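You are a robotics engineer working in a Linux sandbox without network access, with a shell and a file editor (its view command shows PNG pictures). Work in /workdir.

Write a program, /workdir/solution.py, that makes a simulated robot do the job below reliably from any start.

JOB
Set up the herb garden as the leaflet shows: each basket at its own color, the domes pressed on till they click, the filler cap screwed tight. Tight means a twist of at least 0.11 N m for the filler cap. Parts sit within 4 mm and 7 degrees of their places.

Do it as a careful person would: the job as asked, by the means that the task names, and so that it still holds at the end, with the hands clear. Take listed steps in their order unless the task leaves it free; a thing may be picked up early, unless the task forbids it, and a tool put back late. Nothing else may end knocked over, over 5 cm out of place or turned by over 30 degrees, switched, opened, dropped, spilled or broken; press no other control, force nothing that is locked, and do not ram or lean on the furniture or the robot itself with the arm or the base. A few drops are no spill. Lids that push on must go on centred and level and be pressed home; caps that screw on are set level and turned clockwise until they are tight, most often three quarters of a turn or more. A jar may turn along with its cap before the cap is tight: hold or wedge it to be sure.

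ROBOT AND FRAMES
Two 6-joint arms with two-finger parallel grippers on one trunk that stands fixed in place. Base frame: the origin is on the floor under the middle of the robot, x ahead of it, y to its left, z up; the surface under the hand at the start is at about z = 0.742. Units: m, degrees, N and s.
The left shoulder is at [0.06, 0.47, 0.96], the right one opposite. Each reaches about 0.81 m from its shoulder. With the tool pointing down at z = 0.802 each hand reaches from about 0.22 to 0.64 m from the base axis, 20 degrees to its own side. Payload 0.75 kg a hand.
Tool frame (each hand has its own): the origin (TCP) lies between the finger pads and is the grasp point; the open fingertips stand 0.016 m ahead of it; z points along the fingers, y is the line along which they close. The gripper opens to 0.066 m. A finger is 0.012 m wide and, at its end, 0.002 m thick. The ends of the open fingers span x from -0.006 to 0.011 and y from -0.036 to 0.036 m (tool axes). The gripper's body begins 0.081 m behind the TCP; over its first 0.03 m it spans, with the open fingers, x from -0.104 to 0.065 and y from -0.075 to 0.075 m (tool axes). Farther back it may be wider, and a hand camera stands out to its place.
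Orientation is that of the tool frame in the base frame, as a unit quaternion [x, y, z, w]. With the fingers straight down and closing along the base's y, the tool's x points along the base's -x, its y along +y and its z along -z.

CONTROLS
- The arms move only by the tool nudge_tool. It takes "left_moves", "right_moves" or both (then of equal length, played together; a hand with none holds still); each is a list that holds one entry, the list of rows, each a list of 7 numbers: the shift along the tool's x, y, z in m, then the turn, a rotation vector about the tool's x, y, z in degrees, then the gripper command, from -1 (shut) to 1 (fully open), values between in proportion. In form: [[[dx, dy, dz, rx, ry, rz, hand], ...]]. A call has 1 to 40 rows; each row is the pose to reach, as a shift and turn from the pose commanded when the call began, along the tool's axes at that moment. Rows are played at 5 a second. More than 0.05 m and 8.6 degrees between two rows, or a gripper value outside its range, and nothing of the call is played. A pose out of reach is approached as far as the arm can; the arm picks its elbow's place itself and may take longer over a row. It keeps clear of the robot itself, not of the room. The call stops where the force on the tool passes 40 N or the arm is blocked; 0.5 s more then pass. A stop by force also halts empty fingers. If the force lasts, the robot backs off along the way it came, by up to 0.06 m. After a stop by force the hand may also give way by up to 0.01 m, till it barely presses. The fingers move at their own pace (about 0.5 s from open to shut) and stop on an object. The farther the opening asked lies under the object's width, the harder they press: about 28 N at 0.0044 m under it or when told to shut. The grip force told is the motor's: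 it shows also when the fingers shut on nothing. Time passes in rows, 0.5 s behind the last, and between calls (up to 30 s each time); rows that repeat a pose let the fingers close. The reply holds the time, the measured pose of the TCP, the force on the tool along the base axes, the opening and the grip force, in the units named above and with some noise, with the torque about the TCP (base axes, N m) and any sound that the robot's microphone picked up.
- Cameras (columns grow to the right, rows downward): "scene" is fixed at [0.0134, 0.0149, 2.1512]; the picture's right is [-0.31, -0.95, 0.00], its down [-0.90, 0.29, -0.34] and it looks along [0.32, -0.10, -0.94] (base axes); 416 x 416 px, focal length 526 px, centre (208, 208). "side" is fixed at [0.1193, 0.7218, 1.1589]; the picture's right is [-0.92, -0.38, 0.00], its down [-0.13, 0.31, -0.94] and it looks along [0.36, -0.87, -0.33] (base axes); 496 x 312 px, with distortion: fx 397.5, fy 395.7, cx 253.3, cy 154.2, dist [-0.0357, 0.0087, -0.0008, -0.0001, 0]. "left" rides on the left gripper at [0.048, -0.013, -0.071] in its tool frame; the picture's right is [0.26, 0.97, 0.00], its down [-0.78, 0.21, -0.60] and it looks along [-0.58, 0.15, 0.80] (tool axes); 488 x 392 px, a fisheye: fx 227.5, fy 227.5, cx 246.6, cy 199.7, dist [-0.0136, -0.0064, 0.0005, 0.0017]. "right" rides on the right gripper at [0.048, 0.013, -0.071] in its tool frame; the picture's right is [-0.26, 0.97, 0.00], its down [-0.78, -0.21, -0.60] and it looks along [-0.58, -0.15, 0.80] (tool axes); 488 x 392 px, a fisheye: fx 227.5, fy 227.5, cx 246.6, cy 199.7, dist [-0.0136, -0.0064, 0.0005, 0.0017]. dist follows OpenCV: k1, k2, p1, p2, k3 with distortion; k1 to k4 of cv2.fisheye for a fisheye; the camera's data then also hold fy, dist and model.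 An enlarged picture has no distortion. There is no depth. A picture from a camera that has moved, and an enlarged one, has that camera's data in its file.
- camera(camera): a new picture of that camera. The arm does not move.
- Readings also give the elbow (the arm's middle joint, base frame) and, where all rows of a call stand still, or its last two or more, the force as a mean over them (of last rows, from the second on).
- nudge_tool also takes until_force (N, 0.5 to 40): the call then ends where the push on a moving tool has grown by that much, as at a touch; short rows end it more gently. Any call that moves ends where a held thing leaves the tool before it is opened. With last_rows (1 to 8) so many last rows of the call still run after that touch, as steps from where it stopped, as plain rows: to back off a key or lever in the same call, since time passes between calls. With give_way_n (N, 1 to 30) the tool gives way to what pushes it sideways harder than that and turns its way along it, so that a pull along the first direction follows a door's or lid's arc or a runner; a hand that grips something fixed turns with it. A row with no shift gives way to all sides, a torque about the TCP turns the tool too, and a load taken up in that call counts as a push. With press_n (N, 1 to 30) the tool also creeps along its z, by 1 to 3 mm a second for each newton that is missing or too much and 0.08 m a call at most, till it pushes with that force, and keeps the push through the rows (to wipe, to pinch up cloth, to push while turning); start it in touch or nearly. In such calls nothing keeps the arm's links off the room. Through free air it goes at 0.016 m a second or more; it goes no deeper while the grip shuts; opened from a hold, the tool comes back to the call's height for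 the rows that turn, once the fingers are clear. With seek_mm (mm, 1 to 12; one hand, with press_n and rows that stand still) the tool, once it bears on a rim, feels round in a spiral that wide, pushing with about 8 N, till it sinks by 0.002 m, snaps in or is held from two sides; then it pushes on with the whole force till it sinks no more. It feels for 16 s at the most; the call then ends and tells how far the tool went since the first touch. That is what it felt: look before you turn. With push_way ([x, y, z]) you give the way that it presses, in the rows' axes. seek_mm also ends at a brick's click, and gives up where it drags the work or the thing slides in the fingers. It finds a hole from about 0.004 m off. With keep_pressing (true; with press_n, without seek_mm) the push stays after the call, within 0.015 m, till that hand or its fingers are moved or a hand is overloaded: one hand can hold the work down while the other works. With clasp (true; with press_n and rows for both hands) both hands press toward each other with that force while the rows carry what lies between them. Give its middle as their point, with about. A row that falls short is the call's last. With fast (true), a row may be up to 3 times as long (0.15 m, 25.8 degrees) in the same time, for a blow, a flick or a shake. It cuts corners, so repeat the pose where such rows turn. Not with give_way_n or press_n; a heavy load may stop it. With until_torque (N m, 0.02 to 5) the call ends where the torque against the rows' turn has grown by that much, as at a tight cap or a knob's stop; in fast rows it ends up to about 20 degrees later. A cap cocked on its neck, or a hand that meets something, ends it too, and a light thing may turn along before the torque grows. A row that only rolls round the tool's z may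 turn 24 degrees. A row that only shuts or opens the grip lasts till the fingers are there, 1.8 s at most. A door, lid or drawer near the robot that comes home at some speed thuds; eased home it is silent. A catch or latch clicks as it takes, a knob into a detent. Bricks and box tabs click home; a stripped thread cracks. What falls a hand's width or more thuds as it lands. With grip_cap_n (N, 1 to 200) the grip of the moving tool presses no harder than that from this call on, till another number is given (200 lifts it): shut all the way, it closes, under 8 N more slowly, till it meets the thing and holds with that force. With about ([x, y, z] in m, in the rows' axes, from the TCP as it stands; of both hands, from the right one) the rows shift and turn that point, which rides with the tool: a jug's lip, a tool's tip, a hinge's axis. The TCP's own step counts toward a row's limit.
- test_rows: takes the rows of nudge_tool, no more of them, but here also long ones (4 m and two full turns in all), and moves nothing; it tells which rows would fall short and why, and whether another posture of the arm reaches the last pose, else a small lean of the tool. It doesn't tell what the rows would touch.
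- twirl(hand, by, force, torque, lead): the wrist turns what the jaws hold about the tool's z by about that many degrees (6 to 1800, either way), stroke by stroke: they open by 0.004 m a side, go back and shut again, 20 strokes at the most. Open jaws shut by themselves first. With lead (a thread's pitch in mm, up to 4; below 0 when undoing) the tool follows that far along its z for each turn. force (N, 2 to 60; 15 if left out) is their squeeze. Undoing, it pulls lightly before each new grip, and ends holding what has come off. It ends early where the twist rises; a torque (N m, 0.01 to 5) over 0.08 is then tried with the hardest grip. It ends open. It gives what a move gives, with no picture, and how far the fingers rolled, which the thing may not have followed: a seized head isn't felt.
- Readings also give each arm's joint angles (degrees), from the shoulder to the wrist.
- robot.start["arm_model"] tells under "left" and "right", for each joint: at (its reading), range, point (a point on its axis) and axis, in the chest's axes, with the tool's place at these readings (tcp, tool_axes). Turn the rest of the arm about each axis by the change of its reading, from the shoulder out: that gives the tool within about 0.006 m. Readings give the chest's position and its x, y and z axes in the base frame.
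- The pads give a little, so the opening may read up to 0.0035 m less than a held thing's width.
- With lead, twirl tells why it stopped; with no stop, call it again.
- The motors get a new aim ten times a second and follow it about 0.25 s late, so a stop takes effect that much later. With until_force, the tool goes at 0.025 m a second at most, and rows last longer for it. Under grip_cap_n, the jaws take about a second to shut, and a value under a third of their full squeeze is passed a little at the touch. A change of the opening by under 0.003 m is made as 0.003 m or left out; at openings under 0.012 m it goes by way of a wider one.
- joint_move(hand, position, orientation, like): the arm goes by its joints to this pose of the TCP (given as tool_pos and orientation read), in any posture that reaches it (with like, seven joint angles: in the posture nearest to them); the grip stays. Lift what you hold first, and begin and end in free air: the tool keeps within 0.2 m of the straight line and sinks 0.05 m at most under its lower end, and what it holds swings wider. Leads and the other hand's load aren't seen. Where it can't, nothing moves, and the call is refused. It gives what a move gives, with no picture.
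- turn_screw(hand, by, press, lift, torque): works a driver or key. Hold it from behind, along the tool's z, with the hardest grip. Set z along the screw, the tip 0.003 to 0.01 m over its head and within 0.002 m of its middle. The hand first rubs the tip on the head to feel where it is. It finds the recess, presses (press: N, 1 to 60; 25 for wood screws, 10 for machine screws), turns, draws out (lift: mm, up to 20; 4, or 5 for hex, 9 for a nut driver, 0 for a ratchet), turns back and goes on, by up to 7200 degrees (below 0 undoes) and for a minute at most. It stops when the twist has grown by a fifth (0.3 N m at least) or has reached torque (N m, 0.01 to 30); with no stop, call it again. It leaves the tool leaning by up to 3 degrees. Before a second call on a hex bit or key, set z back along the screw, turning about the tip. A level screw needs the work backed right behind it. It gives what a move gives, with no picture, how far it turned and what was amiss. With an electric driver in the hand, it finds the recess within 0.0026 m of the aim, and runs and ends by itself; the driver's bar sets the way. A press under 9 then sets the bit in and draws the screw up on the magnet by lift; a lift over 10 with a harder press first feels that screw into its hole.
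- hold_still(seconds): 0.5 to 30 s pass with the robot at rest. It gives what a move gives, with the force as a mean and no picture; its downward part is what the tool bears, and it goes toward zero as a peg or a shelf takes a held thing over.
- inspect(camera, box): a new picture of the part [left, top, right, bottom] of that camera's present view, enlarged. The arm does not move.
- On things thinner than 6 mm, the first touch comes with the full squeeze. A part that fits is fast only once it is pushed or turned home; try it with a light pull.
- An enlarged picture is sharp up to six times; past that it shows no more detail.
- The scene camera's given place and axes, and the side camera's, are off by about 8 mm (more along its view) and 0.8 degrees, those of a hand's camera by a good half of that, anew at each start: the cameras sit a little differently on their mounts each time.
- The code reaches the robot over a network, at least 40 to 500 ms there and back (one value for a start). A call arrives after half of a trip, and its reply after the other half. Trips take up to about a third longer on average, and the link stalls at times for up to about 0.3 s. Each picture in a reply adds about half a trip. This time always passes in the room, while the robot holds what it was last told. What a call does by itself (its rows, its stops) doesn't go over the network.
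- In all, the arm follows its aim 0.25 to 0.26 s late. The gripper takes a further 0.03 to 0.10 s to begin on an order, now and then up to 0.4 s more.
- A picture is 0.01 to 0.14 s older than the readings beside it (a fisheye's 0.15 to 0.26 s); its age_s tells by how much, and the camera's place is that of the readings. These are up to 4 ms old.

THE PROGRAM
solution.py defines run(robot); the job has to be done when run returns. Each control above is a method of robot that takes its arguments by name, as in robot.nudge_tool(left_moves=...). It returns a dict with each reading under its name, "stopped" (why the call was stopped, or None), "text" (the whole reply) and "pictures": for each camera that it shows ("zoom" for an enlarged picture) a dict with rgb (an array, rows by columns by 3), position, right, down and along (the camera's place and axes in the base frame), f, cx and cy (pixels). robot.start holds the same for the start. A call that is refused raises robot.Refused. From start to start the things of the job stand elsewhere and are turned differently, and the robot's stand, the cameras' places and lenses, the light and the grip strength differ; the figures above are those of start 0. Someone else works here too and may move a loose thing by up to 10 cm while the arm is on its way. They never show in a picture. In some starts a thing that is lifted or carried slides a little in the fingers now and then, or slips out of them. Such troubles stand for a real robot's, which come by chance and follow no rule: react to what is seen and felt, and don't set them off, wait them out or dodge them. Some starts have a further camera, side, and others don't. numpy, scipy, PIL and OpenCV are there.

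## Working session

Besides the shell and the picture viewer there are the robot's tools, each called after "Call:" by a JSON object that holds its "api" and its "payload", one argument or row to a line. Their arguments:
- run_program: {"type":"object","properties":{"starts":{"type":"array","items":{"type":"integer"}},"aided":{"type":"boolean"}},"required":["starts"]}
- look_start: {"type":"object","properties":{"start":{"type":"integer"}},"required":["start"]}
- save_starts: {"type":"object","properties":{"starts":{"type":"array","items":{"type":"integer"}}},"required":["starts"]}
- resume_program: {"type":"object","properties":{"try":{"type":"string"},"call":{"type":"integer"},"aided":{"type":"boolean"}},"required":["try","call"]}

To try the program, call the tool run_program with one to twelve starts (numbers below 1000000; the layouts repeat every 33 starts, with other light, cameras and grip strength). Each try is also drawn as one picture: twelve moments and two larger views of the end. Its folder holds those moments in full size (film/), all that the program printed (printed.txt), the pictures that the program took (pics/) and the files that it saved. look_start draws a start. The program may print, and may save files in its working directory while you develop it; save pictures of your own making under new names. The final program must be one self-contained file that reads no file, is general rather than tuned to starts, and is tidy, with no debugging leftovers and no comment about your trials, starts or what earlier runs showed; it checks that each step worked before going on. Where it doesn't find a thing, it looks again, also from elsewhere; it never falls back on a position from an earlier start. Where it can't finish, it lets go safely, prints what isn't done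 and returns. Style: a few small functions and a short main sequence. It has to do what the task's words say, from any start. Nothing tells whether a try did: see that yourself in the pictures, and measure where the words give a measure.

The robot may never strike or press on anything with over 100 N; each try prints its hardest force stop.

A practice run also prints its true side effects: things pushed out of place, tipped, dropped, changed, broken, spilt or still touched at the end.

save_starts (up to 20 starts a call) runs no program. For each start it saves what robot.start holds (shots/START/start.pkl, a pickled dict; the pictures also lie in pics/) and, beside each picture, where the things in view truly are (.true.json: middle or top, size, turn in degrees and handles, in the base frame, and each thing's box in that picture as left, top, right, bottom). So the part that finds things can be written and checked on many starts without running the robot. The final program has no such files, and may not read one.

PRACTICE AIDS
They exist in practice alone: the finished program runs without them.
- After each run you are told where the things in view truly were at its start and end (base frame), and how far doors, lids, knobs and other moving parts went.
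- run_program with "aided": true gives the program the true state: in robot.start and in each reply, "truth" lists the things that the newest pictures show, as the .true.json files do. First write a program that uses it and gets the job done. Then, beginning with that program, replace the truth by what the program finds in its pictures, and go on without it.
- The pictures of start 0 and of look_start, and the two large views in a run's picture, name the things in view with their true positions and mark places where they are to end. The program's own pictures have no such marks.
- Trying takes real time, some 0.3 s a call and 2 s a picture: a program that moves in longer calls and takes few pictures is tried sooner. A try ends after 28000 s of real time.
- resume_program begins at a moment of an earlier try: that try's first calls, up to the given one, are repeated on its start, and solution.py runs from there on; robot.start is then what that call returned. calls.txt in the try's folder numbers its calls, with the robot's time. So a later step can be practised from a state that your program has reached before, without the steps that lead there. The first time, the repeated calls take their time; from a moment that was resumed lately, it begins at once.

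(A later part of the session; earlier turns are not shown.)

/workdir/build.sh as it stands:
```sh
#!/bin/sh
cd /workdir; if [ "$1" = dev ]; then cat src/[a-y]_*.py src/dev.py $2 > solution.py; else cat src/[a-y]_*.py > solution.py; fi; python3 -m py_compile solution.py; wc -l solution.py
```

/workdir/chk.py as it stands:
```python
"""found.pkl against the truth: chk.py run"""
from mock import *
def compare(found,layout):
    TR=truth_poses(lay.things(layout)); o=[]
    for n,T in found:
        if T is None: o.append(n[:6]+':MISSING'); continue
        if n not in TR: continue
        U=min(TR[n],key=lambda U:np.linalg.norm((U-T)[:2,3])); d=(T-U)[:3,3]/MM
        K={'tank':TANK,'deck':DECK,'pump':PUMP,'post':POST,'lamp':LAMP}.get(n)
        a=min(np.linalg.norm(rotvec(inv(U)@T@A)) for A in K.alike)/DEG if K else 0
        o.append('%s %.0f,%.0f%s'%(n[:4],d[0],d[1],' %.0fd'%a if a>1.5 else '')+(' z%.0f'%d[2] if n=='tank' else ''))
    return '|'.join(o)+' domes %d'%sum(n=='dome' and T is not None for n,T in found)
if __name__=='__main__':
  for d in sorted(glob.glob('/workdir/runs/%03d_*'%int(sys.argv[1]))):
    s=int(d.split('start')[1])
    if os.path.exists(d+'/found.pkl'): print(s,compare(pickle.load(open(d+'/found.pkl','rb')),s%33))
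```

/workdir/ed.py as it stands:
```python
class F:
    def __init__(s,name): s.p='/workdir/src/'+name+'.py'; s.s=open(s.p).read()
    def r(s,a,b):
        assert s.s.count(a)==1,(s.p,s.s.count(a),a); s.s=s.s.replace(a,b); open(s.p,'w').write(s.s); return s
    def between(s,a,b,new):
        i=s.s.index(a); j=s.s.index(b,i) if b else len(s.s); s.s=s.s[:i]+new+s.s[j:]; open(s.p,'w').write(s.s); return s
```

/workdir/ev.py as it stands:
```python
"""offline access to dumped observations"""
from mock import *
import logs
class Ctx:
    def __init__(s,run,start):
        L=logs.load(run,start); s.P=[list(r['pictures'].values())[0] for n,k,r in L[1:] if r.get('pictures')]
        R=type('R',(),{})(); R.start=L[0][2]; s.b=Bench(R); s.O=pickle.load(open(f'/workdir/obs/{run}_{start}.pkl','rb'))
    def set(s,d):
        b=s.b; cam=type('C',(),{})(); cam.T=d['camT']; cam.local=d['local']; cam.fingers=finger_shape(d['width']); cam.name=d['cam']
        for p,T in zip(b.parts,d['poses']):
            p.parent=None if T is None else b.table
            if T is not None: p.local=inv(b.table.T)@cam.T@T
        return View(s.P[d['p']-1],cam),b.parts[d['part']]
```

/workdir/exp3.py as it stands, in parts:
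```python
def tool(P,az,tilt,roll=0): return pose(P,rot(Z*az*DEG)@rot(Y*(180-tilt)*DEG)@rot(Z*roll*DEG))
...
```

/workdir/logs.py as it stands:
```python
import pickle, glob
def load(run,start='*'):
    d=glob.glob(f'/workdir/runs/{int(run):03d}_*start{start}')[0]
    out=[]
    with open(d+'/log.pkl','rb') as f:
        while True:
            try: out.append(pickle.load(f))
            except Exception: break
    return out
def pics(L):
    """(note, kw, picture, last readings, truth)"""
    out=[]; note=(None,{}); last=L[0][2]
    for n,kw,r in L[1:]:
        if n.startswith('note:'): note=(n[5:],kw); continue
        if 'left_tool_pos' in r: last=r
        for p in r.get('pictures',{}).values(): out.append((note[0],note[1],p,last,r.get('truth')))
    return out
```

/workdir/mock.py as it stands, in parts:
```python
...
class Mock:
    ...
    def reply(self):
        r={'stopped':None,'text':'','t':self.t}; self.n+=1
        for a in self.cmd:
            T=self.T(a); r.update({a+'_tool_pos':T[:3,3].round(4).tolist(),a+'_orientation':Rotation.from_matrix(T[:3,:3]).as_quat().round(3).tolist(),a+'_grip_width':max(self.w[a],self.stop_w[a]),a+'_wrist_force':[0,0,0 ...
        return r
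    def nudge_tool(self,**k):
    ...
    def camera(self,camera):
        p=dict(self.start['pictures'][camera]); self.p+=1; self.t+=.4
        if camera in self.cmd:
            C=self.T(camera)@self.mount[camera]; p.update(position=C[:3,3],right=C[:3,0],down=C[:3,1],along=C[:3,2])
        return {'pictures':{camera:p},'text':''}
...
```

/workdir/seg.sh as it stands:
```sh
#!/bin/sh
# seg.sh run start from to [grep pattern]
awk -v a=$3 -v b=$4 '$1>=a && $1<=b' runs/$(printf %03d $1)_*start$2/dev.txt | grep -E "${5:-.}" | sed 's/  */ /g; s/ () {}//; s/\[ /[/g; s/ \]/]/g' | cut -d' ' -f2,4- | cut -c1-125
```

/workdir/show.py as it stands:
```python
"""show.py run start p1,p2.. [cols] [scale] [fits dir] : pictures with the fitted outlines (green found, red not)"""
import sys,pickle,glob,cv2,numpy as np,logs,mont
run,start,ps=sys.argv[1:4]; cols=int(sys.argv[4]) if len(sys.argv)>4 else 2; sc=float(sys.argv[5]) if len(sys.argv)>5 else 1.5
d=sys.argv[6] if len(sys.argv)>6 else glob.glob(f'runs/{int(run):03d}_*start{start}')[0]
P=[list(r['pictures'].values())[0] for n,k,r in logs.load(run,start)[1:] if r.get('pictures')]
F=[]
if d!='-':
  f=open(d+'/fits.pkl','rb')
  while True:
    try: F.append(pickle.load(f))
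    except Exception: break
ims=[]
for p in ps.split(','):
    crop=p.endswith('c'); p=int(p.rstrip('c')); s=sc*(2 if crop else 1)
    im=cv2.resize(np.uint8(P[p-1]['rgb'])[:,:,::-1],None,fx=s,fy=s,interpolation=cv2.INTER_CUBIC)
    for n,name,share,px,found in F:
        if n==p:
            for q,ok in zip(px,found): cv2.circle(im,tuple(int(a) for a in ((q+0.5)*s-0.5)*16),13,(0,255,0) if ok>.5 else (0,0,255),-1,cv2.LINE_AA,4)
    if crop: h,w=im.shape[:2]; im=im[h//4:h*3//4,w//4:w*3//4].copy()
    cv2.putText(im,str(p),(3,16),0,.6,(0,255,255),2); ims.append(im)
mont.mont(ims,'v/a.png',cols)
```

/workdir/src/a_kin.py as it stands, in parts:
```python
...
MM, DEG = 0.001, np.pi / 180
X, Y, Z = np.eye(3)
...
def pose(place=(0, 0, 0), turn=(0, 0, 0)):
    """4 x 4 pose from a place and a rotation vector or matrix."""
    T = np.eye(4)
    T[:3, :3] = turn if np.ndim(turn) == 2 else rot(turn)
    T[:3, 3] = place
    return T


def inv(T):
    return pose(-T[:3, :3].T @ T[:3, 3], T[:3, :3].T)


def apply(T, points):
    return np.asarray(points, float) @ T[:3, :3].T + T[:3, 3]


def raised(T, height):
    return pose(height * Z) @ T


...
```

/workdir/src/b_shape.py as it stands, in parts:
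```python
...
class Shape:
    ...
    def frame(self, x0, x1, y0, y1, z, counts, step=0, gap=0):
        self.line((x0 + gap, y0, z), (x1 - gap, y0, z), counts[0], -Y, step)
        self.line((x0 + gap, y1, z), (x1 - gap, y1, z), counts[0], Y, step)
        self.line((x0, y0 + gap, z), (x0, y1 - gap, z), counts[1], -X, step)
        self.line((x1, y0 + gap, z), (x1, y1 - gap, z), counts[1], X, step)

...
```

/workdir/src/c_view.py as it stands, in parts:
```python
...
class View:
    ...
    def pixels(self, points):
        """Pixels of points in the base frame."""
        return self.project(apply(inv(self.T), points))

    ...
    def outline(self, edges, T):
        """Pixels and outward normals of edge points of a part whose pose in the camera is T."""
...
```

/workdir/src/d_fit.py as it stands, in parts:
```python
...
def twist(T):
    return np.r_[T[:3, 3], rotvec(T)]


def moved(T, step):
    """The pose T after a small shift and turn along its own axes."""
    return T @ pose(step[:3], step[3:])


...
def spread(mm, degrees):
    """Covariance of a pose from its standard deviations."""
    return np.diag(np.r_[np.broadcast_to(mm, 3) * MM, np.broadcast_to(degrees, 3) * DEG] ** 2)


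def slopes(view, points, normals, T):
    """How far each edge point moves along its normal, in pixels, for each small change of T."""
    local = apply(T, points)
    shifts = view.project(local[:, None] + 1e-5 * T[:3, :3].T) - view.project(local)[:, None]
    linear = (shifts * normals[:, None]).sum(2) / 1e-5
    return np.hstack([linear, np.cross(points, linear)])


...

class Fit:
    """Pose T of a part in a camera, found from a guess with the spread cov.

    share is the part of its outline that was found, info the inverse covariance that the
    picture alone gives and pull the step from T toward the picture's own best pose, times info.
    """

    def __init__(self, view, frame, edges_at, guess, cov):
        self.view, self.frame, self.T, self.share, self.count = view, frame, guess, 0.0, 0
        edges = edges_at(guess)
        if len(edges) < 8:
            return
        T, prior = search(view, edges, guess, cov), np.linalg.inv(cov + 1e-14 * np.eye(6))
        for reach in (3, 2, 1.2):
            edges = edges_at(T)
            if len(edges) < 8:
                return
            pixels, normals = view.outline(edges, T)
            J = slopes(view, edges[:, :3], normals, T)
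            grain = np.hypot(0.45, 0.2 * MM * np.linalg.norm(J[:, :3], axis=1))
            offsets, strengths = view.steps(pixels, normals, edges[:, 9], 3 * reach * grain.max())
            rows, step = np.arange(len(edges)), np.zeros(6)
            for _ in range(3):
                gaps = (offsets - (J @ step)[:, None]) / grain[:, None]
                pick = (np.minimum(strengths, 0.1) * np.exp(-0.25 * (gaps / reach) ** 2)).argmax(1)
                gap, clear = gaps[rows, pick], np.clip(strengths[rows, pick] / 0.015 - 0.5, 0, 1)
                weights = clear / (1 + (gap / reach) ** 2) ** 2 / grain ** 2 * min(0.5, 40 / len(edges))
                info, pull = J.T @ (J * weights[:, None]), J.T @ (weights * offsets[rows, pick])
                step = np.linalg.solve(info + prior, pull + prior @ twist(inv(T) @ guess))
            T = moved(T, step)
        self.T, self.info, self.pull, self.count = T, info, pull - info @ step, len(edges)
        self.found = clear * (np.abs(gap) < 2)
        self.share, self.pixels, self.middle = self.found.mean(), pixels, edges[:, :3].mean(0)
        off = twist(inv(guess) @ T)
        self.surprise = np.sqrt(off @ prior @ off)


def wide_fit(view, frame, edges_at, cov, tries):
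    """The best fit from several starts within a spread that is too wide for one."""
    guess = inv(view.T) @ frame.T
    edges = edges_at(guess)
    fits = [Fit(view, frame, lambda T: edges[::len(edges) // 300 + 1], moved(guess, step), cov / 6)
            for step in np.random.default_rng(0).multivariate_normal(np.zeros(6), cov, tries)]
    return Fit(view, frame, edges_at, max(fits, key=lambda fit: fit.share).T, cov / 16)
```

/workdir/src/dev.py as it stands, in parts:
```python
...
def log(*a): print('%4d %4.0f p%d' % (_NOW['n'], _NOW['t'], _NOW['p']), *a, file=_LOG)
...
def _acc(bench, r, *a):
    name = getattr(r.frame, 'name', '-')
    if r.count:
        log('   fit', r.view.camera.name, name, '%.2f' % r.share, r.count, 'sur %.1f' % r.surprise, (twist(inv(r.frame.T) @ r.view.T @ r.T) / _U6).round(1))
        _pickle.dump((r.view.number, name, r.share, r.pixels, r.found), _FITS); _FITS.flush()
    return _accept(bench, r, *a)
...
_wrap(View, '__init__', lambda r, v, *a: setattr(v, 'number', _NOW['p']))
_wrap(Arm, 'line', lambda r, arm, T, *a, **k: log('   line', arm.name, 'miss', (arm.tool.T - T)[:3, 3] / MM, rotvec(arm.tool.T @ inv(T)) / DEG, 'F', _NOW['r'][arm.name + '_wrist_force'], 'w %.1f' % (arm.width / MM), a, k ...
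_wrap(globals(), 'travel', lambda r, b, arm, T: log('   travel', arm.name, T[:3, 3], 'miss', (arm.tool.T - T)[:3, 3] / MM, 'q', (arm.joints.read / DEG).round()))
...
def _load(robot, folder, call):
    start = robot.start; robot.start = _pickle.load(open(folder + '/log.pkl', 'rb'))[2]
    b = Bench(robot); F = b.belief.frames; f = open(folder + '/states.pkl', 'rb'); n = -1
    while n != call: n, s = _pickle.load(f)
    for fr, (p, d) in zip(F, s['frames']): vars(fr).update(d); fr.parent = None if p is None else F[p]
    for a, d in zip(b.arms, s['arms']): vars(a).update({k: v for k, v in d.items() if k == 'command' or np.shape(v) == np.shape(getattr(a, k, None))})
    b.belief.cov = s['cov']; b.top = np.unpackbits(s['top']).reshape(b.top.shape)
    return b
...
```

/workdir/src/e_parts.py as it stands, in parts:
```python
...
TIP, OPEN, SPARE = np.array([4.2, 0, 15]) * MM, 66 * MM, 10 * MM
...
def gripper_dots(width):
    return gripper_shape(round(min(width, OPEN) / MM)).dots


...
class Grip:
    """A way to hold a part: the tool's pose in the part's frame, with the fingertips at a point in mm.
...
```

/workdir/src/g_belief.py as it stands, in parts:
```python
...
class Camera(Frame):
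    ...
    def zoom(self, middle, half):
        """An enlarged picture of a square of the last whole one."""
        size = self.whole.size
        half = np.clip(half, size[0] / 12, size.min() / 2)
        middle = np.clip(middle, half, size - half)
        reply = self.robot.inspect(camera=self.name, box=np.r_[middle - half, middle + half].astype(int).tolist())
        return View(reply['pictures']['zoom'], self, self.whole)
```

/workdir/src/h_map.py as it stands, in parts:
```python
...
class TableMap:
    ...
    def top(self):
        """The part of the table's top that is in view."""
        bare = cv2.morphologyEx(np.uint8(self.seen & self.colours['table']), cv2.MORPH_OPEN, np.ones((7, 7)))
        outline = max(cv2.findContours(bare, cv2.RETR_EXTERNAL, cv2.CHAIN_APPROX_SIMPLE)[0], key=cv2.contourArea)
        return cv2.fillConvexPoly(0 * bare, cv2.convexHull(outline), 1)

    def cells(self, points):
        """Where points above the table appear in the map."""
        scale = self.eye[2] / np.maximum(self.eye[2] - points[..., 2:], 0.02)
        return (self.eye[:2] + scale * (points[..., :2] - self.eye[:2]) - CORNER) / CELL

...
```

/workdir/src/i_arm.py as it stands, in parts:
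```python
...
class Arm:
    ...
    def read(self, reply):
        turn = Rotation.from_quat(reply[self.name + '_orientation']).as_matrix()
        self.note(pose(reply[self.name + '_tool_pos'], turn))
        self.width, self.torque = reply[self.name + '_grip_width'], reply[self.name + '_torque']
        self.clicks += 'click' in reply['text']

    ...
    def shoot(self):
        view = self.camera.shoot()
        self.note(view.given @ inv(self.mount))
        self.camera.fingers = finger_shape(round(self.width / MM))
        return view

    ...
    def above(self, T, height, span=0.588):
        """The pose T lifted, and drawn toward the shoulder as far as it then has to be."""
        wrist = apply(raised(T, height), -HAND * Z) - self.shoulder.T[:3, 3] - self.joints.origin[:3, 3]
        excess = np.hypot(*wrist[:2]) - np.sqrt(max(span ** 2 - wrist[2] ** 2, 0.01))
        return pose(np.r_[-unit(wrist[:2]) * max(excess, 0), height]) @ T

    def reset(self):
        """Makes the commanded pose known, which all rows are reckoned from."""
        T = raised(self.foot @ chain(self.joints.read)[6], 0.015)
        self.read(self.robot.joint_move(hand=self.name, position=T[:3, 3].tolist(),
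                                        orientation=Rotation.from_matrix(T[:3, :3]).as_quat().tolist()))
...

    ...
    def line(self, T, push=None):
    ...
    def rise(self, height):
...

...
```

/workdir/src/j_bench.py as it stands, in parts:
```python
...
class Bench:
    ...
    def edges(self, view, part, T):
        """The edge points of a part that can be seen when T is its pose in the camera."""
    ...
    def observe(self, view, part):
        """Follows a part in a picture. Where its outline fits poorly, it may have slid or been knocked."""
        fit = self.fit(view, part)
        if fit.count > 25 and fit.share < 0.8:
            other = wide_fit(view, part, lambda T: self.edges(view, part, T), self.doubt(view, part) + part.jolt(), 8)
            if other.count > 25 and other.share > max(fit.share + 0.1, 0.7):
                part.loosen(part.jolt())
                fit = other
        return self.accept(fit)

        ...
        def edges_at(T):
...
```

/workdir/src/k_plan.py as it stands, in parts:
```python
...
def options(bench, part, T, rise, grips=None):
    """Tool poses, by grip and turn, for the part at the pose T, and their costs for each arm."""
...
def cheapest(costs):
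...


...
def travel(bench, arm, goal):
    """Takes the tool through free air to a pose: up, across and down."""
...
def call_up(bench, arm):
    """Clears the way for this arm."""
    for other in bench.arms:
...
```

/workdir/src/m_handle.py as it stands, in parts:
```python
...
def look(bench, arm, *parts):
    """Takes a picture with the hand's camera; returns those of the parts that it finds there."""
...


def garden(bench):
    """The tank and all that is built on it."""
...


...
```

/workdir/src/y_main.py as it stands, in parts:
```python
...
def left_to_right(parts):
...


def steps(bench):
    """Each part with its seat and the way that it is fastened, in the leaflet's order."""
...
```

```bash
cd /workdir && cat > t2.py <<'E'
import pickle,numpy as np
from scipy import ndimage
D=pickle.load(open('obs/fa.pkl','rb'))+pickle.load(open('obs/fb.pkl','rb'))
def lengths(f):
    if 'w' not in f:
        d=f['px'][None]-f['px'][:,None]; n=f['n']
        near=(np.abs((d*n[:,None]).sum(2))<1.5)&(np.abs(n@n.T)>.9)
        f['w']=1/(near*np.exp(-(d**2).sum(2)/2/8**2)).sum(1)
    return f['w']
def found(f,tol=2,kind='old',key='s',side=False,chance=0):
    s=np.float32(f[key]); o=np.float32(f['o'])
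    if side: s=np.minimum(s,1.5*ndimage.maximum_filter1d(np.float32(f['side']),3,axis=2).min(0))
    m=np.clip(s/.015-.5,0,1) if kind=='old' else np.sqrt(np.clip((s-.008)/kind,0,1))
    hit=(m*(np.abs(o)<tol*f['grain'][:,None])).max(1) if tol>0 else (m*np.exp(-.5*(o/f['grain'][:,None]/tol)**2)).max(1)
    if chance: hit=hit-chance*ndimage.maximum_filter1d(m,5,axis=1).mean(1)
    return hit
def report(name,score):
    T=np.array([score(r['true']) for r in D]); A=np.array([max([score(a) for e,a in r['alt']],default=-9) for r in D]); ok=A>-9
    sc=np.median(T)-np.median(A[ok]); diff=(A-T)[ok]/sc; th=np.percentile(T,2)
    print('%-34s true p2 %.2f med %.2f | alt med %.2f | alt>true %d, worst %.2f %.2f | alt>p2 %.0f%%'%(name,th,np.median(T),np.median(A[ok]),(diff>0).sum(),diff.max(),np.sort(diff)[-4],100*(A[ok]>th).mean()))
    return T,A
if __name__=='__main__':
  for kw in (dict(),dict(tol=-1.2),dict(kind=.06),dict(kind=.06,tol=-1.2),dict(kind=.06,tol=-1.2,side=True),dict(kind=.03,tol=-1.2,side=True),dict(tol=-1.2,side=True),dict(kind=.06,tol=-1.2,side=True,chance=.5),dict(kind=.06,tol=-1.2,side=True,chance=1),dict(kind=.15,tol=-1.2,side=True,chance=.5),dict(kind=.06,tol=-1.2,side=True,key='s2')):
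    report(str(list(kw.values())),lambda f:found(f,**kw).mean())
    report('   len',lambda f:np.average(found(f,**kw),weights=lengths(f)))
E
python3 t2.py
```

```text
[]                                 true p2 0.66 med 0.90 | alt med 0.72 | alt>true 20, worst 0.76 0.41 | alt>p2 66%
   len                             true p2 0.64 med 0.90 | alt med 0.71 | alt>true 23, worst 0.86 0.35 | alt>p2 67%
[-1.2]                             true p2 0.58 med 0.79 | alt med 0.60 | alt>true 17, worst 0.59 0.35 | alt>p2 55%
   len                             true p2 0.55 med 0.79 | alt med 0.58 | alt>true 16, worst 0.88 0.34 | alt>p2 58%
[0.06]                             true p2 0.57 med 0.89 | alt med 0.68 | alt>true 21, worst 0.63 0.23 | alt>p2 75%
   len                             true p2 0.58 med 0.88 | alt med 0.65 | alt>true 25, worst 0.71 0.26 | alt>p2 66%
[0.06, -1.2]                       true p2 0.49 med 0.79 | alt med 0.57 | alt>true 13, worst 0.52 0.28 | alt>p2 67%
   len                             true p2 0.50 med 0.77 | alt med 0.54 | alt>true 16, worst 0.80 0.23 | alt>p2 62%
[0.06, -1.2, True]                 true p2 0.40 med 0.66 | alt med 0.44 | alt>true 17, worst 0.52 0.32 | alt>p2 57%
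   len                             true p2 0.38 med 0.65 | alt med 0.41 | alt>true 19, worst 0.86 0.37 | alt>p2 55%
[0.03, -1.2, True]                 true p2 0.44 med 0.67 | alt med 0.45 | alt>true 16, worst 0.53 0.33 | alt>p2 54%
   len                             true p2 0.39 med 0.65 | alt med 0.43 | alt>true 18, worst 0.87 0.33 | alt>p2 55%
[-1.2, True]                       true p2 0.44 med 0.67 | alt med 0.46 | alt>true 16, worst 0.54 0.33 | alt>p2 54%
   len                             true p2 0.40 med 0.66 | alt med 0.43 | alt>true 19, worst 0.86 0.33 | alt>p2 56%
[0.06, -1.2, True, 0.5]            true p2 0.32 med 0.56 | alt med 0.35 | alt>true 16, worst 0.51 0.35 | alt>p2 55%
   len                             true p2 0.31 med 0.54 | alt med 0.32 | alt>true 18, worst 0.85 0.36 | alt>p2 52%
[0.06, -1.2, True, 1]              true p2 0.25 med 0.46 | alt med 0.26 | alt>true 19, worst 0.53 0.37 | alt>p2 52%
   len                             true p2 0.22 med 0.44 | alt med 0.23 | alt>true 15, worst 0.85 0.38 | alt>p2 52%
[0.15, -1.2, True, 0.5]            true p2 0.28 med 0.54 | alt med 0.32 | alt>true 19, worst 0.75 0.34 | alt>p2 60%
   len                             true p2 0.24 med 0.52 | alt med 0.30 | alt>true 17, worst 0.81 0.40 | alt>p2 62%
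[0.06, -1.2, True, 's2']           true p2 0.41 med 0.68 | alt med 0.44 | alt>true 17, worst 0.50 0.31 | alt>p2 58%
   len                             true p2 0.38 med 0.65 | alt med 0.42 | alt>true 20, worst 0.87 0.37 | alt>p2 57%
```

```bash
cd /workdir && cat > t.py <<'E'
from t2 import *
for nm,sc in (('old',lambda f:found(f).mean()),('soft',lambda f:found(f,kind=.06,tol=-1.2).mean()),('sum',lambda f:((found(f,kind=.06,tol=-1.2)-.35)*lengths(f)).sum())):
    T,A=report(nm,sc); K=np.array([r['name'].split()[-1]+('H' if r['held'] else '') for r in D])
    if nm=='sum': A=A/T; T=T/T
    else: print('  ',' | '.join('%s %.2f/%.2f alt %.2f'%(k,T[K==k].min(),np.median(T[K==k]),np.median(A[K==k])) for k in sorted(set(K))))
    print('  ',' '.join('%s:%d:%s %.2f>%.2f'%(D[i]['st'],D[i]['p'],K[i],A[i],T[i]) for i in np.argsort(T-A)[:12]))
E
python3 t.py
```

```text
old                                true p2 0.66 med 0.90 | alt med 0.72 | alt>true 20, worst 0.76 0.41 | alt>p2 66%
   basket 0.78/0.86 alt 0.70 | basketH 0.84/0.92 alt 0.73 | cap 0.83/0.92 alt 0.66 | capH 0.90/0.93 alt 0.65 | deck 0.63/0.94 alt 0.76 | deckH 0.82/0.94 alt 0.58 | dome 0.65/0.90 alt 0.75 | domeH 0.68/0.85 alt 0.77 | lamp 0.66/0.69 alt 0.56 | lampH 0.55/0.59 alt 0.41 | post 0.79/0.88 alt 0.82 | postH 0.89/0.92 alt 0.81 | pump 0.77/0.92 alt 0.60 | pumpH 0.75/0.85 alt 0.67 | sponge 0.90/0.99 alt 0.65 | spongeH 0.70/0.89 alt 0.80 | tank 0.71/0.91 alt 0.86
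   1:280:post 0.93>0.79 1:218:domeH 0.81>0.72 1:158:spongeH 0.78>0.70 1:111:tank 0.90>0.82 1:47:tank 0.86>0.80 1:35:tank 0.89>0.83 1:140:basket 0.89>0.84 5:31:tank 0.86>0.82 5:30:tank 0.92>0.88 1:285:post 0.99>0.95 5:38:tank 1.00>0.97 1:158:basket 0.94>0.91
soft                               true p2 0.49 med 0.79 | alt med 0.57 | alt>true 13, worst 0.52 0.28 | alt>p2 67%
   basket 0.68/0.75 alt 0.56 | basketH 0.75/0.82 alt 0.55 | cap 0.66/0.77 alt 0.48 | capH 0.75/0.80 alt 0.49 | deck 0.52/0.83 alt 0.63 | deckH 0.69/0.83 alt 0.43 | dome 0.35/0.79 alt 0.59 | domeH 0.48/0.69 alt 0.58 | lamp 0.54/0.57 alt 0.42 | lampH 0.45/0.48 alt 0.29 | post 0.65/0.73 alt 0.67 | postH 0.71/0.81 alt 0.67 | pump 0.70/0.81 alt 0.42 | pumpH 0.63/0.75 alt 0.54 | sponge 0.79/0.93 alt 0.43 | spongeH 0.62/0.71 alt 0.64 | tank 0.58/0.83 alt 0.69
   1:140:basket 0.83>0.71 4:22:pumpH 0.75>0.67 1:159:tank 0.98>0.91 1:280:post 0.71>0.65 1:189:dome 0.40>0.35 1:230:tank 0.91>0.86 1:209:domeH 0.68>0.64 1:192:domeH 0.63>0.58 1:277:post 0.69>0.67 1:158:spongeH 0.65>0.64 5:34:tank 0.66>0.65 1:255:post 0.75>0.74
sum                                true p2 2.73 med 8.94 | alt med 4.56 | alt>true 24, worst 0.54 0.23 | alt>p2 68%
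   1:189:dome 94.89>1.00 1:160:sponge 1.31>1.00 1:280:post 1.29>1.00 1:106:tank 1.24>1.00 1:121:tank 1.22>1.00 1:159:tank 1.19>1.00 1:219:dome 1.16>1.00 1:209:domeH 1.16>1.00 1:192:domeH 1.14>1.00 5:43:tank 1.12>1.00 1:137:spongeH 1.12>1.00 1:232:dome 1.11>1.00
```

```bash
cd /workdir && python3 show.py 14 1 274,280,255,209c,218c,158c 3 1.05
```

```text
(no output)
```

View /workdir/v/a.png

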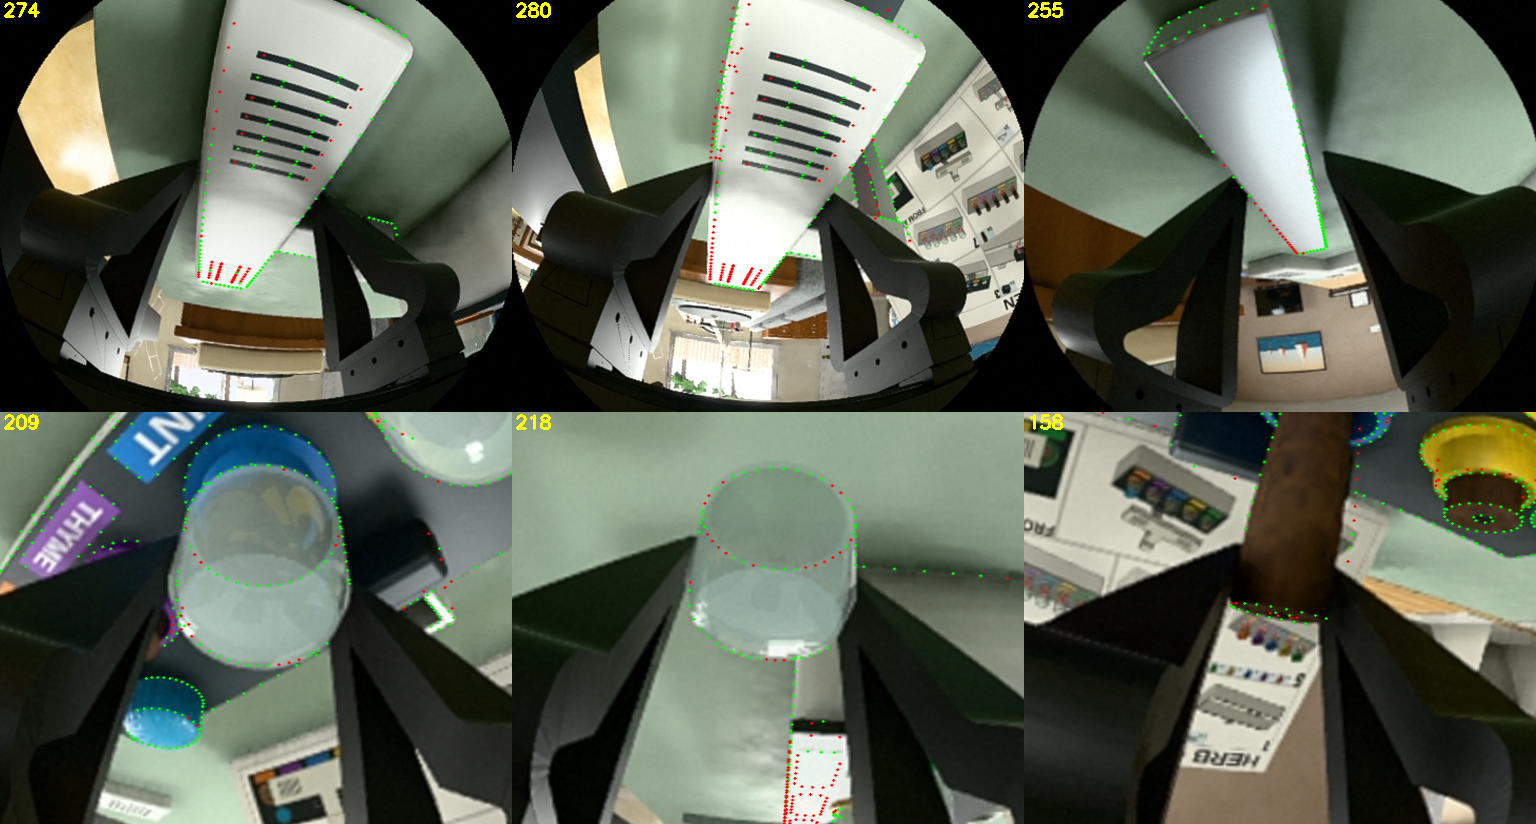

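```bash
cd /workdir && cat > ev2.py <<'E'
from ev import *
def feats(view,edges,T):
    px,n=view.outline(edges,T); J=slopes(view,edges[:,:3],n,T); grain=np.hypot(.45,.2*MM*np.linalg.norm(J[:,:3],axis=1))
    o,s=view.steps(px,n,edges[:,9],8)
    return dict(px=px,n=n,grain=grain,o=np.float16(o),s=np.float16(s))
E
cat > t.py <<'E'
from t2 import *
from ev2 import *
c=Ctx(14,0); O=[d for d in c.O if d['name']=='pump' and 22<=d['p']<=26]; X=[]
for d in O[1:]:
    view,part=c.set(d); E=lambda T:c.b.edges(view,part,T)
    fs=[Fit(view,part,E,T,spread(.5,.5)) for T in (O[0]['poses'][d['part']],d['poses'][d['part']])]
    X.append([feats(view,E(f.T),f.T) for f in fs])
S={'old':lambda f:found(f).mean(),'soft':lambda f:found(f,kind=.06,tol=-1.2).mean(),'softlen':lambda f:np.average(found(f,kind=.06,tol=-1.2),weights=lengths(f)),
 'sum0':lambda f:found(f,kind=.06,tol=-1.2)@lengths(f),
 'geo':lambda f:found(f,kind=.06,tol=-1.2)@lengths(f)/lengths(f).sum()**.5,
 'geo.03':lambda f:found(f,kind=.03,tol=-1.2)@lengths(f)/lengths(f).sum()**.5,
 'geoold':lambda f:found(f,tol=-1.2)@lengths(f)/lengths(f).sum()**.5,
 'geo.8':lambda f:found(f,kind=.06,tol=-.8)@lengths(f)/lengths(f).sum()**.5,
 'geosq':lambda f:found(f,kind=.06,tol=-1.2)@lengths(f)**.5/(lengths(f)**.5).sum()**.5}
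for k,s in S.items():
    R=[np.log(np.array([s(a) for e,a in r['alt']])/s(r['true'])) for r in D if r['alt'] and r['name'] not in ('tank',)]; M=np.array([r.max() for r in R]); A=np.concatenate(R)
    th=np.sort(M)[-2]
    print('%-8s worst %s | recover at th %.2f: all %.2f best %.2f | pump case %s'%(k,np.sort(M)[-4:].round(2),th,(A<-th).mean(),(M<-th).mean(),np.round([np.log(s(b)/s(a)) for a,b in X],2)))
E
python3 t.py
```

```text
old      worst [0.06 0.11 0.12 0.16] | recover at th 0.12: all 0.93 best 0.72 | pump case [0.24 0.24 0.38 0.21]
soft     worst [0.09 0.11 0.15 0.15] | recover at th 0.15: all 0.95 best 0.80 | pump case [0.37 0.3  0.43 0.31]
softlen  worst [0.07 0.07 0.1  0.11] | recover at th 0.10: all 0.97 best 0.87 | pump case [-0.07 -0.22 -0.12 -0.19]
sum0     worst [0.23 0.23 0.25 0.46] | recover at th 0.25: all 0.90 best 0.65 | pump case [-0.26 -0.4  -0.33 -0.39]
geo      worst [0.07 0.09 0.12 0.12] | recover at th 0.12: all 0.96 best 0.85 | pump case [-0.17 -0.31 -0.22 -0.29]
geo.03   worst [0.08 0.1  0.1  0.13] | recover at th 0.10: all 0.97 best 0.86 | pump case [-0.14 -0.3  -0.21 -0.3 ]
geoold   worst [0.09 0.11 0.12 0.13] | recover at th 0.12: all 0.96 best 0.85 | pump case [-0.12 -0.3  -0.19 -0.3 ]
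geo.8    worst [0.17 0.17 0.18 0.2 ] | recover at th 0.18: all 0.96 best 0.81 | pump case [-0.1  -0.33 -0.17 -0.26]
geosq    worst [0.06 0.07 0.11 0.12] | recover at th 0.11: all 0.97 best 0.86 | pump case [ 0.06 -0.04  0.06 -0.02]
```

```bash
cd /workdir && cat > t.py <<'E'
from ed import F
F('d_fit').r('''class Fit:
    """Pose T of a part in a camera, found from a guess with the spread cov.

    share is the part of its outline that was found, info the inverse covariance that the
    picture alone gives and pull the step from T toward the picture's own best pose, times info.
    """
''','''def stretches(pixels, normals):
    """How much of the outline each edge point stands for; edges that fall together count once."""
    gaps = pixels - pixels[:, None]
    in_line = (np.abs((gaps * normals[:, None]).sum(2)) < 1.5) & (np.abs(normals @ normals.T) > 0.9)
    return 1 / (in_line * np.exp(-(gaps ** 2).sum(2) / 128)).sum(1)


class Fit:
    """Pose T of a part in a camera, found from a guess with the spread cov.

    share is the part of its outline that was found, and merit ranks fits of one part in one picture. info is the
    inverse covariance that the picture alone gives, pull the step from T to the picture's own best pose, times info.
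    """
''').r("self.view, self.frame, self.T, self.share, self.count = view, frame, guess, 0.0, 0","self.view, self.frame, self.T, self.share, self.merit, self.count = view, frame, guess, 0.0, -np.inf, 0"
).between("        self.found = clear","def wide_fit",'''        self.pixels, self.middle, self.found = pixels, edges[:, :3].mean(0), clear * (np.abs(gap) < 2)
        lengths = stretches(pixels, normals)
        hits = np.sqrt(np.clip((strengths[rows, pick] - 0.008) / 0.03, 1e-6, 1)) * np.exp(-(gap / 1.7) ** 2)
        self.share, self.merit = self.found @ lengths / lengths.sum(), np.log(hits @ lengths / np.sqrt(lengths.sum()) + 1e-9)


''').between("def wide_fit",None,'''def wide_fit(view, frame, edges_at, cov, tries):
    """The best fit from several starts within a spread that is too wide for one; a far one has less merit."""
    def worth(fit):
        off = twist(inv(guess) @ fit.T)
        return fit.merit - 0.06 * np.sqrt(off @ np.linalg.solve(cov, off))
    guess = inv(view.T) @ frame.T
    edges = edges_at(guess)
    fits = [Fit(view, frame, lambda T: edges[::len(edges) // 300 + 1], moved(guess, step * (k > 0)), cov / 6)
            for k, step in enumerate(np.random.default_rng(0).multivariate_normal(np.zeros(6), cov, tries))]
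    fit = Fit(view, frame, edges_at, max(fits, key=worth).T, cov / 16)
    fit.merit = worth(fit)
    return fit
''')
F('j_bench').r("fit.share < 0.8:","fit.share < 0.85:").r("other.share > max(fit.share + 0.1, 0.7)","other.share > 0.7 and other.merit > fit.merit + 0.03")
F('h_map').between("        outline = max(","    def cells",'''        pieces = cv2.findContours(bare, cv2.RETR_EXTERNAL, cv2.CHAIN_APPROX_SIMPLE)[0]
        least = 0.15 * max(map(cv2.contourArea, pieces))
        outline = np.vstack([piece for piece in pieces if cv2.contourArea(piece) >= least])
        return cv2.fillConvexPoly(0 * bare, cv2.convexHull(outline), 1)

''')
F('dev').r("'sur %.1f' % r.surprise","'m %.2f' % r.merit")
F('i_arm').r("'click' in reply['text']","any(sound in reply['text'] for sound in ('click', 'snap'))")
E
python3 t.py; python3 surv.py 14 2
cat > x1.py <<'E'
def _peek(b, arm, target, down, dist, half=60):
    """camera looks at the target from a slope of `down` degrees, from the shoulder's side"""
    out = target - arm.foot[:3, 3]; h = np.arctan2(out[1], out[0])
    R = pose(turn=Z * h) @ pose(turn=Y * (180 - (90 - down + 8)) * DEG)
    eye = target - dist * apply(pose(turn=Z * h), [np.cos(down * DEG), 0, -np.sin(down * DEG)])
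    T = pose(eye - R[:3, :3] @ arm.camera.local[:3, 3]) @ R
    travel(b, arm, T); v = arm.shoot()
    for p in garden(b): b.observe(v, p)
    z = arm.camera.zoom(v.pixels(target), half); log('PEEK', down, z.number)
    _pickle.dump((z.number, [(p.name, inv(z.T) @ p.T) for p in b.parts]), open('peek.pkl', 'ab'))
def _run(robot):
    b = _load(robot, '/workdir/runs/014_start1', 670); L, R = b.arms
    domes = left_to_right(b.domes)
    for arm, ds in ((R, domes[3:]), (L, domes[:2])):
        call_up(b, arm); arm.opening = OPEN
        for d in ds:
            for down, dist in ((90, .15), (42, .16)):
                try: _peek(b, arm, apply(d.T, [0, 0, .005]), down, dist, 45)
                except Trouble as t: log(t)
            log('DOME', twist(d.local) / _U6)
E
./build.sh dev x1.py
```

```text
2 tank -15,0 z3|deck -14,4|lamp -19,-0|post -19,1|gree -18,1|yell -15,2|blue -18,0|purp -18,1|oran -17,1|fill -19,1|pump -17,-1|spon -17,0|spon -16,-0|spon -18,2|spon -17,0|spon -18,-0 domes 5
1722 solution.py
```

Call:
{"api": "resume_program", "payload": {
  "try": "014_start1",
  "call": 670
}}

```text
start 1: the program ran to its end; ended at 1209 s after 25 calls; force stops 0; side effects: none; picture: runs/015_start1/film.png
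truly, at the start (base frame, m): herb garden tank middle [0.467, 0.012, 0.78], turned -90.0 degrees; garden pump middle [0.592, -0.205, 0.77], turned 111.0 degrees; herb garden deck middle [0.292, 0.25, 0.763], turned -92.0 degrees; green pod basket middle [0.359, -0.219, 0.772], turned -141.0 degrees; peat sponge middle [0.318, -0.009, 0.775], turned -175.0 degrees; yellow pod basket middle [0.358, 0.057, 0.772], turned -2.0 degrees; peat sponge middle [0.522, 0.222, 0.775], turned -154.0 degrees; blue pod basket middle [0.348, -0.294, 0.772], turned -126.0 degrees; peat sponge middle [0.597, -0.021, 0.775], turned 35.0 degrees; purple pod basket middle [0.288, -0.115, 0.772], turned 132.0 degrees; peat sponge middle [0.369, -0.429, 0.775], turned 101.0 degrees; orange pod basket middle [0.255, -0.037, 0.772], turned -81.0 degrees; peat sponge middle [0.502, -0.193, 0.775], turned -126.0 degrees; lamp post middle [0.335, -0.361, 0.755], turned -95.0 degrees; grow lamp middle [0.559, -0.361, 0.763], turned 19.0 degrees; filler cap middle [0.429, -0.225, 0.756], turned -62.0 degrees
truly, at the end (base frame, m): herb garden tank middle [0.466, 0.012, 0.78], turned -90.0 degrees; garden pump middle [0.478, 0.082, 0.776], turned -90.0 degrees; herb garden deck middle [0.453, 0.013, 0.823], turned -91.0 degrees; green pod basket middle [0.442, 0.126, 0.807], turned -107.0 degrees; peat sponge middle [0.441, 0.069, 0.813], turned 153.0 degrees; yellow pod basket middle [0.441, 0.07, 0.807], turned 28.0 degrees; peat sponge middle [0.443, 0.125, 0.813], turned 176.0 degrees; blue pod basket middle [0.44, 0.014, 0.807], turned -167.0 degrees; peat sponge middle [0.44, 0.013, 0.813], turned 120.0 degrees; purple pod basket middle [0.44, -0.045, 0.807], turned 177.0 degrees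; peat sponge middle [0.44, -0.102, 0.813], turned 134.0 degrees; orange pod basket middle [0.439, -0.102, 0.807], turned -97.0 degrees; peat sponge middle [0.44, -0.044, 0.813], turned -110.0 degrees; lamp post middle [0.335, -0.361, 0.755], turned -95.0 degrees; grow lamp middle [0.559, -0.361, 0.763], turned 19.0 degrees; filler cap middle [0.485, -0.088, 0.83], turned 79.0 degrees
```

```bash
cd /workdir; grep -E "PEEK|DOME|reach|way" runs/015_start1/dev.txt; python3 show.py 15 1 2,6,10,14,4,8,12,16 4 0.75 -
```

```text
   3 1158 p2 PEEK 90 2
   6 1164 p4 PEEK 42 4
   6 1164 p4 DOME [ 0.54  0.03 40.99  2.01  2.01  0.12]
   9 1170 p6 PEEK 90 6
  12 1176 p8 PEEK 42 8
  12 1176 p8 DOME [-0.17  0.25 35.59  2.11  2.91  0.7 ]
  16 1190 p10 PEEK 90 10
  19 1196 p12 PEEK 42 12
  19 1196 p12 DOME [ 0.66 -0.16 40.29 -0.57  0.88  5.82]
  22 1202 p14 PEEK 90 14
  25 1208 p16 PEEK 42 16
  25 1208 p16 DOME [-0.96  1.03 38.71  2.06  2.89 -0.11]
```

View /workdir/v/a.png

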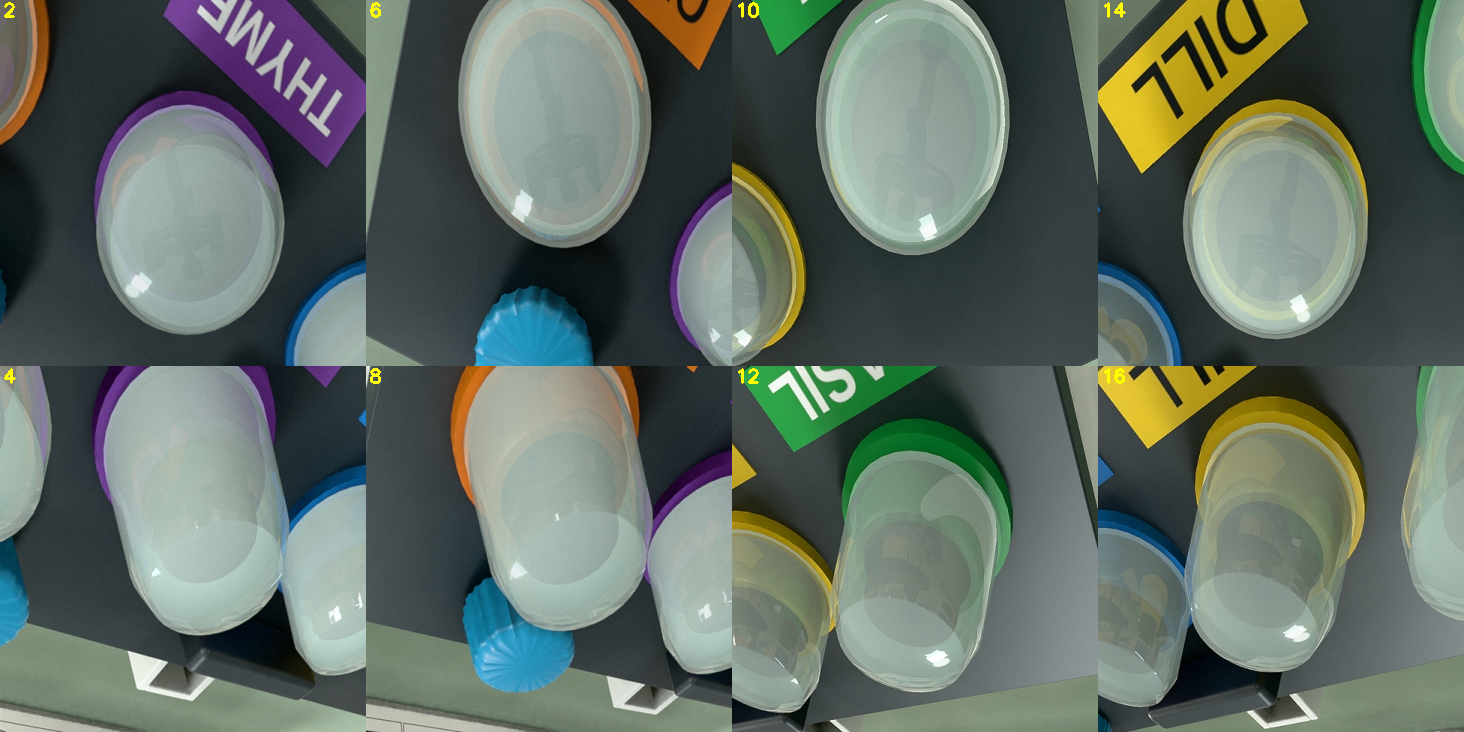

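```bash
cd /workdir && cat > x1.py <<'E'
def _run(robot):
    b = _load(robot, '/workdir/runs/014_start1', 670); L, R = b.arms
    domes = left_to_right(b.domes)
    for arm, other, dome in ((L, R, domes[0]), (R, L, domes[3])):
        call_up(b, None)
        target = apply(dome.T, [0, 0, .02]); eye = target + (-0.17, -0.13 * arm.side, 0.09)
        h = np.arctan2(*(target - eye)[1::-1]); Rm = pose(turn=Z * h) @ pose(turn=Y * 130 * DEG)
        try: travel(b, other, pose(eye - Rm[:3, :3] @ other.camera.local[:3, 3] + 0.06 * Z) @ Rm)
        except Trouble as t: log(t)
        v = other.shoot()
        for p in garden(b): b.observe(v, p)
        peek = lambda: log('PEEK', other.camera.zoom(v.pixels(target), 41).number)
        tools, costs = options(b, dome, dome.T, 0.02, [Grip((0, 0, 33), 0, 0, tilt, 0) for tilt in range(-30, 51, 10)])
        g, k = cheapest(costs[b.arms.index(arm)]); hold = inv(dome.T) @ tools[g, k]
        tips = apply(hold, gripper_dots(0))
        hold[:3, 3] += 32 * MM * Z - tips[tips[:, 2] < tips[:, 2].min() + 0.5 * MM].mean(0)
        travel(b, arm, arm.above(dome.T @ hold, 0.02)); look(b, arm, *garden(b))
        arm.opening, clicks = 3 * MM, arm.clicks
        arm.line(raised(dome.T @ hold, 5 * MM))
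        for push in (2, 14, 26, 32, 36):
            try: arm.line(dome.T @ hold if push == 2 else arm.tool.T, push)
            except Trouble as t: log(t); break
            if push in (2, 26): peek()
            if arm.clicks > clicks: break
        if arm.clicks == clicks:
            arm.line(dome.T @ hold, 2)
            r = robot.nudge_tool(press_n=30, push_way=(-arm.tool.T[2, :3]).tolist(), **{arm.name + '_moves': [[[0, 0, 0, 0, 0, 0, -0.9]] * 15]}); arm.read(r)
            log('PRESS_N', r[arm.name + '_wrist_force'], (arm.tool.T - dome.T @ hold)[:3, 3] / MM)
        peek(); arm.rise(0.04); arm.reset()
E
./build.sh dev x1.py
```

```text
1731 solution.py
```

Call:
{"api": "resume_program", "payload": {
  "try": "014_start1",
  "call": 670
}}

```text
start 1: the program ran to its end; ended at 1221 s after 29 calls; force stops 0; side effects: none; picture: runs/016_start1/film.png
truly, at the start (base frame, m): herb garden tank middle [0.467, 0.012, 0.78], turned -90.0 degrees; garden pump middle [0.592, -0.205, 0.77], turned 111.0 degrees; herb garden deck middle [0.292, 0.25, 0.763], turned -92.0 degrees; green pod basket middle [0.359, -0.219, 0.772], turned -141.0 degrees; peat sponge middle [0.318, -0.009, 0.775], turned -175.0 degrees; yellow pod basket middle [0.358, 0.057, 0.772], turned -2.0 degrees; peat sponge middle [0.522, 0.222, 0.775], turned -154.0 degrees; blue pod basket middle [0.348, -0.294, 0.772], turned -126.0 degrees; peat sponge middle [0.597, -0.021, 0.775], turned 35.0 degrees; purple pod basket middle [0.288, -0.115, 0.772], turned 132.0 degrees; peat sponge middle [0.369, -0.429, 0.775], turned 101.0 degrees; orange pod basket middle [0.255, -0.037, 0.772], turned -81.0 degrees; peat sponge middle [0.502, -0.193, 0.775], turned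 -126.0 degrees; lamp post middle [0.335, -0.361, 0.755], turned -95.0 degrees; grow lamp middle [0.559, -0.361, 0.763], turned 19.0 degrees; filler cap middle [0.429, -0.225, 0.756], turned -62.0 degrees
truly, at the end (base frame, m): herb garden tank middle [0.466, 0.012, 0.78], turned -90.0 degrees; herb garden deck middle [0.453, 0.013, 0.823], turned -90.0 degrees; green pod basket middle [0.441, 0.127, 0.807], turned -106.0 degrees; peat sponge middle [0.44, 0.07, 0.813], turned 153.0 degrees; yellow pod basket middle [0.44, 0.07, 0.807], turned 29.0 degrees; peat sponge middle [0.442, 0.127, 0.813], turned 176.0 degrees; blue pod basket middle [0.439, 0.014, 0.807], turned -167.0 degrees; peat sponge middle [0.44, 0.013, 0.813], turned 121.0 degrees; purple pod basket middle [0.439, -0.046, 0.807], turned 177.0 degrees; peat sponge middle [0.44, -0.102, 0.813], turned 134.0 degrees; orange pod basket middle [0.439, -0.102, 0.807], turned -96.0 degrees; peat sponge middle [0.439, -0.045, 0.813], turned -110.0 degrees; lamp post middle [0.335, -0.361, 0.755], turned -95.0 degrees; grow lamp middle [0.559, -0.361, 0.763], turned 19.0 degrees; filler cap middle [0.485, -0.087, 0.83], turned 79.0 degrees; pod dome middle [0.441, 0.127, 0.838], turned -52.0 degrees
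```

```bash
cd /workdir; ./seg.sh 16 1 0 999 "PEEK|PRESS|line|TEXT|reach|way|stopp"
```

```text
6 p2 line left miss [0.31 -0.48 0.94] [-0.01 -0.08 -0.19] F [9.7, -8.8, -1.2] w 2.2
7 p2 line left miss [-0.3 0.22 -0.35] [0.07 0.14 -0.19] F [1.9, -0.8, 4.5] w 2.2 (2,) {}
8 p3 PEEK 3
9 p3 line left miss [-0.2 0.2 -0.4] [0.15 0.07 0.] F [2.3, -1.0, 9.9] w 2.2 (14,) {}
10 p3 TEXT heard: snap
10 p3 line left miss [-2. 1.41 -1.3] [0.25 0.03 0.01] F [7.0, -5.0, 21.5] w 2.2 (26,) {}
11 p4 PEEK 4
12 p5 PEEK 5
13 p5 line left miss [-1.15 0.63 -2.18] [0.04 0.11 0.01] F [0.8, -0.3, -4.4] w 2.2 () {'push': 0}
21 p7 line right miss [1.14 -0.34 3.41] [-0.28 -0.29 -0.05] F [7.1, 9.3, -1.6] w 2.8
22 p7 line right miss [0.46 -1.08 -0.59] [0.07 -0.05 -0.02] F [0.7, 1.6, 3.5] w 2.8 (2,) {}
23 p8 PEEK 8
24 p8 line right miss [-0.95 -0.86 -0.61] [-0.3 0.2 0.11] F [4.0, 4.6, 9.8] w 2.8 (14,) {}
25 p8 TEXT heard: snap
25 p8 line right miss [-0.45 -1.05 -1.3] [-0.36 0.27 0.19] F [3.0, 3.2, 20.1] w 2.8 (26,) {}
26 p9 PEEK 9
27 p10 PEEK 10
28 p10 line right miss [2.5 -0.59 2.5] [-0.03 -0.15 0.26] F [0.9, 1.1, -4.2] w 2.8 () {'push': 0}
```

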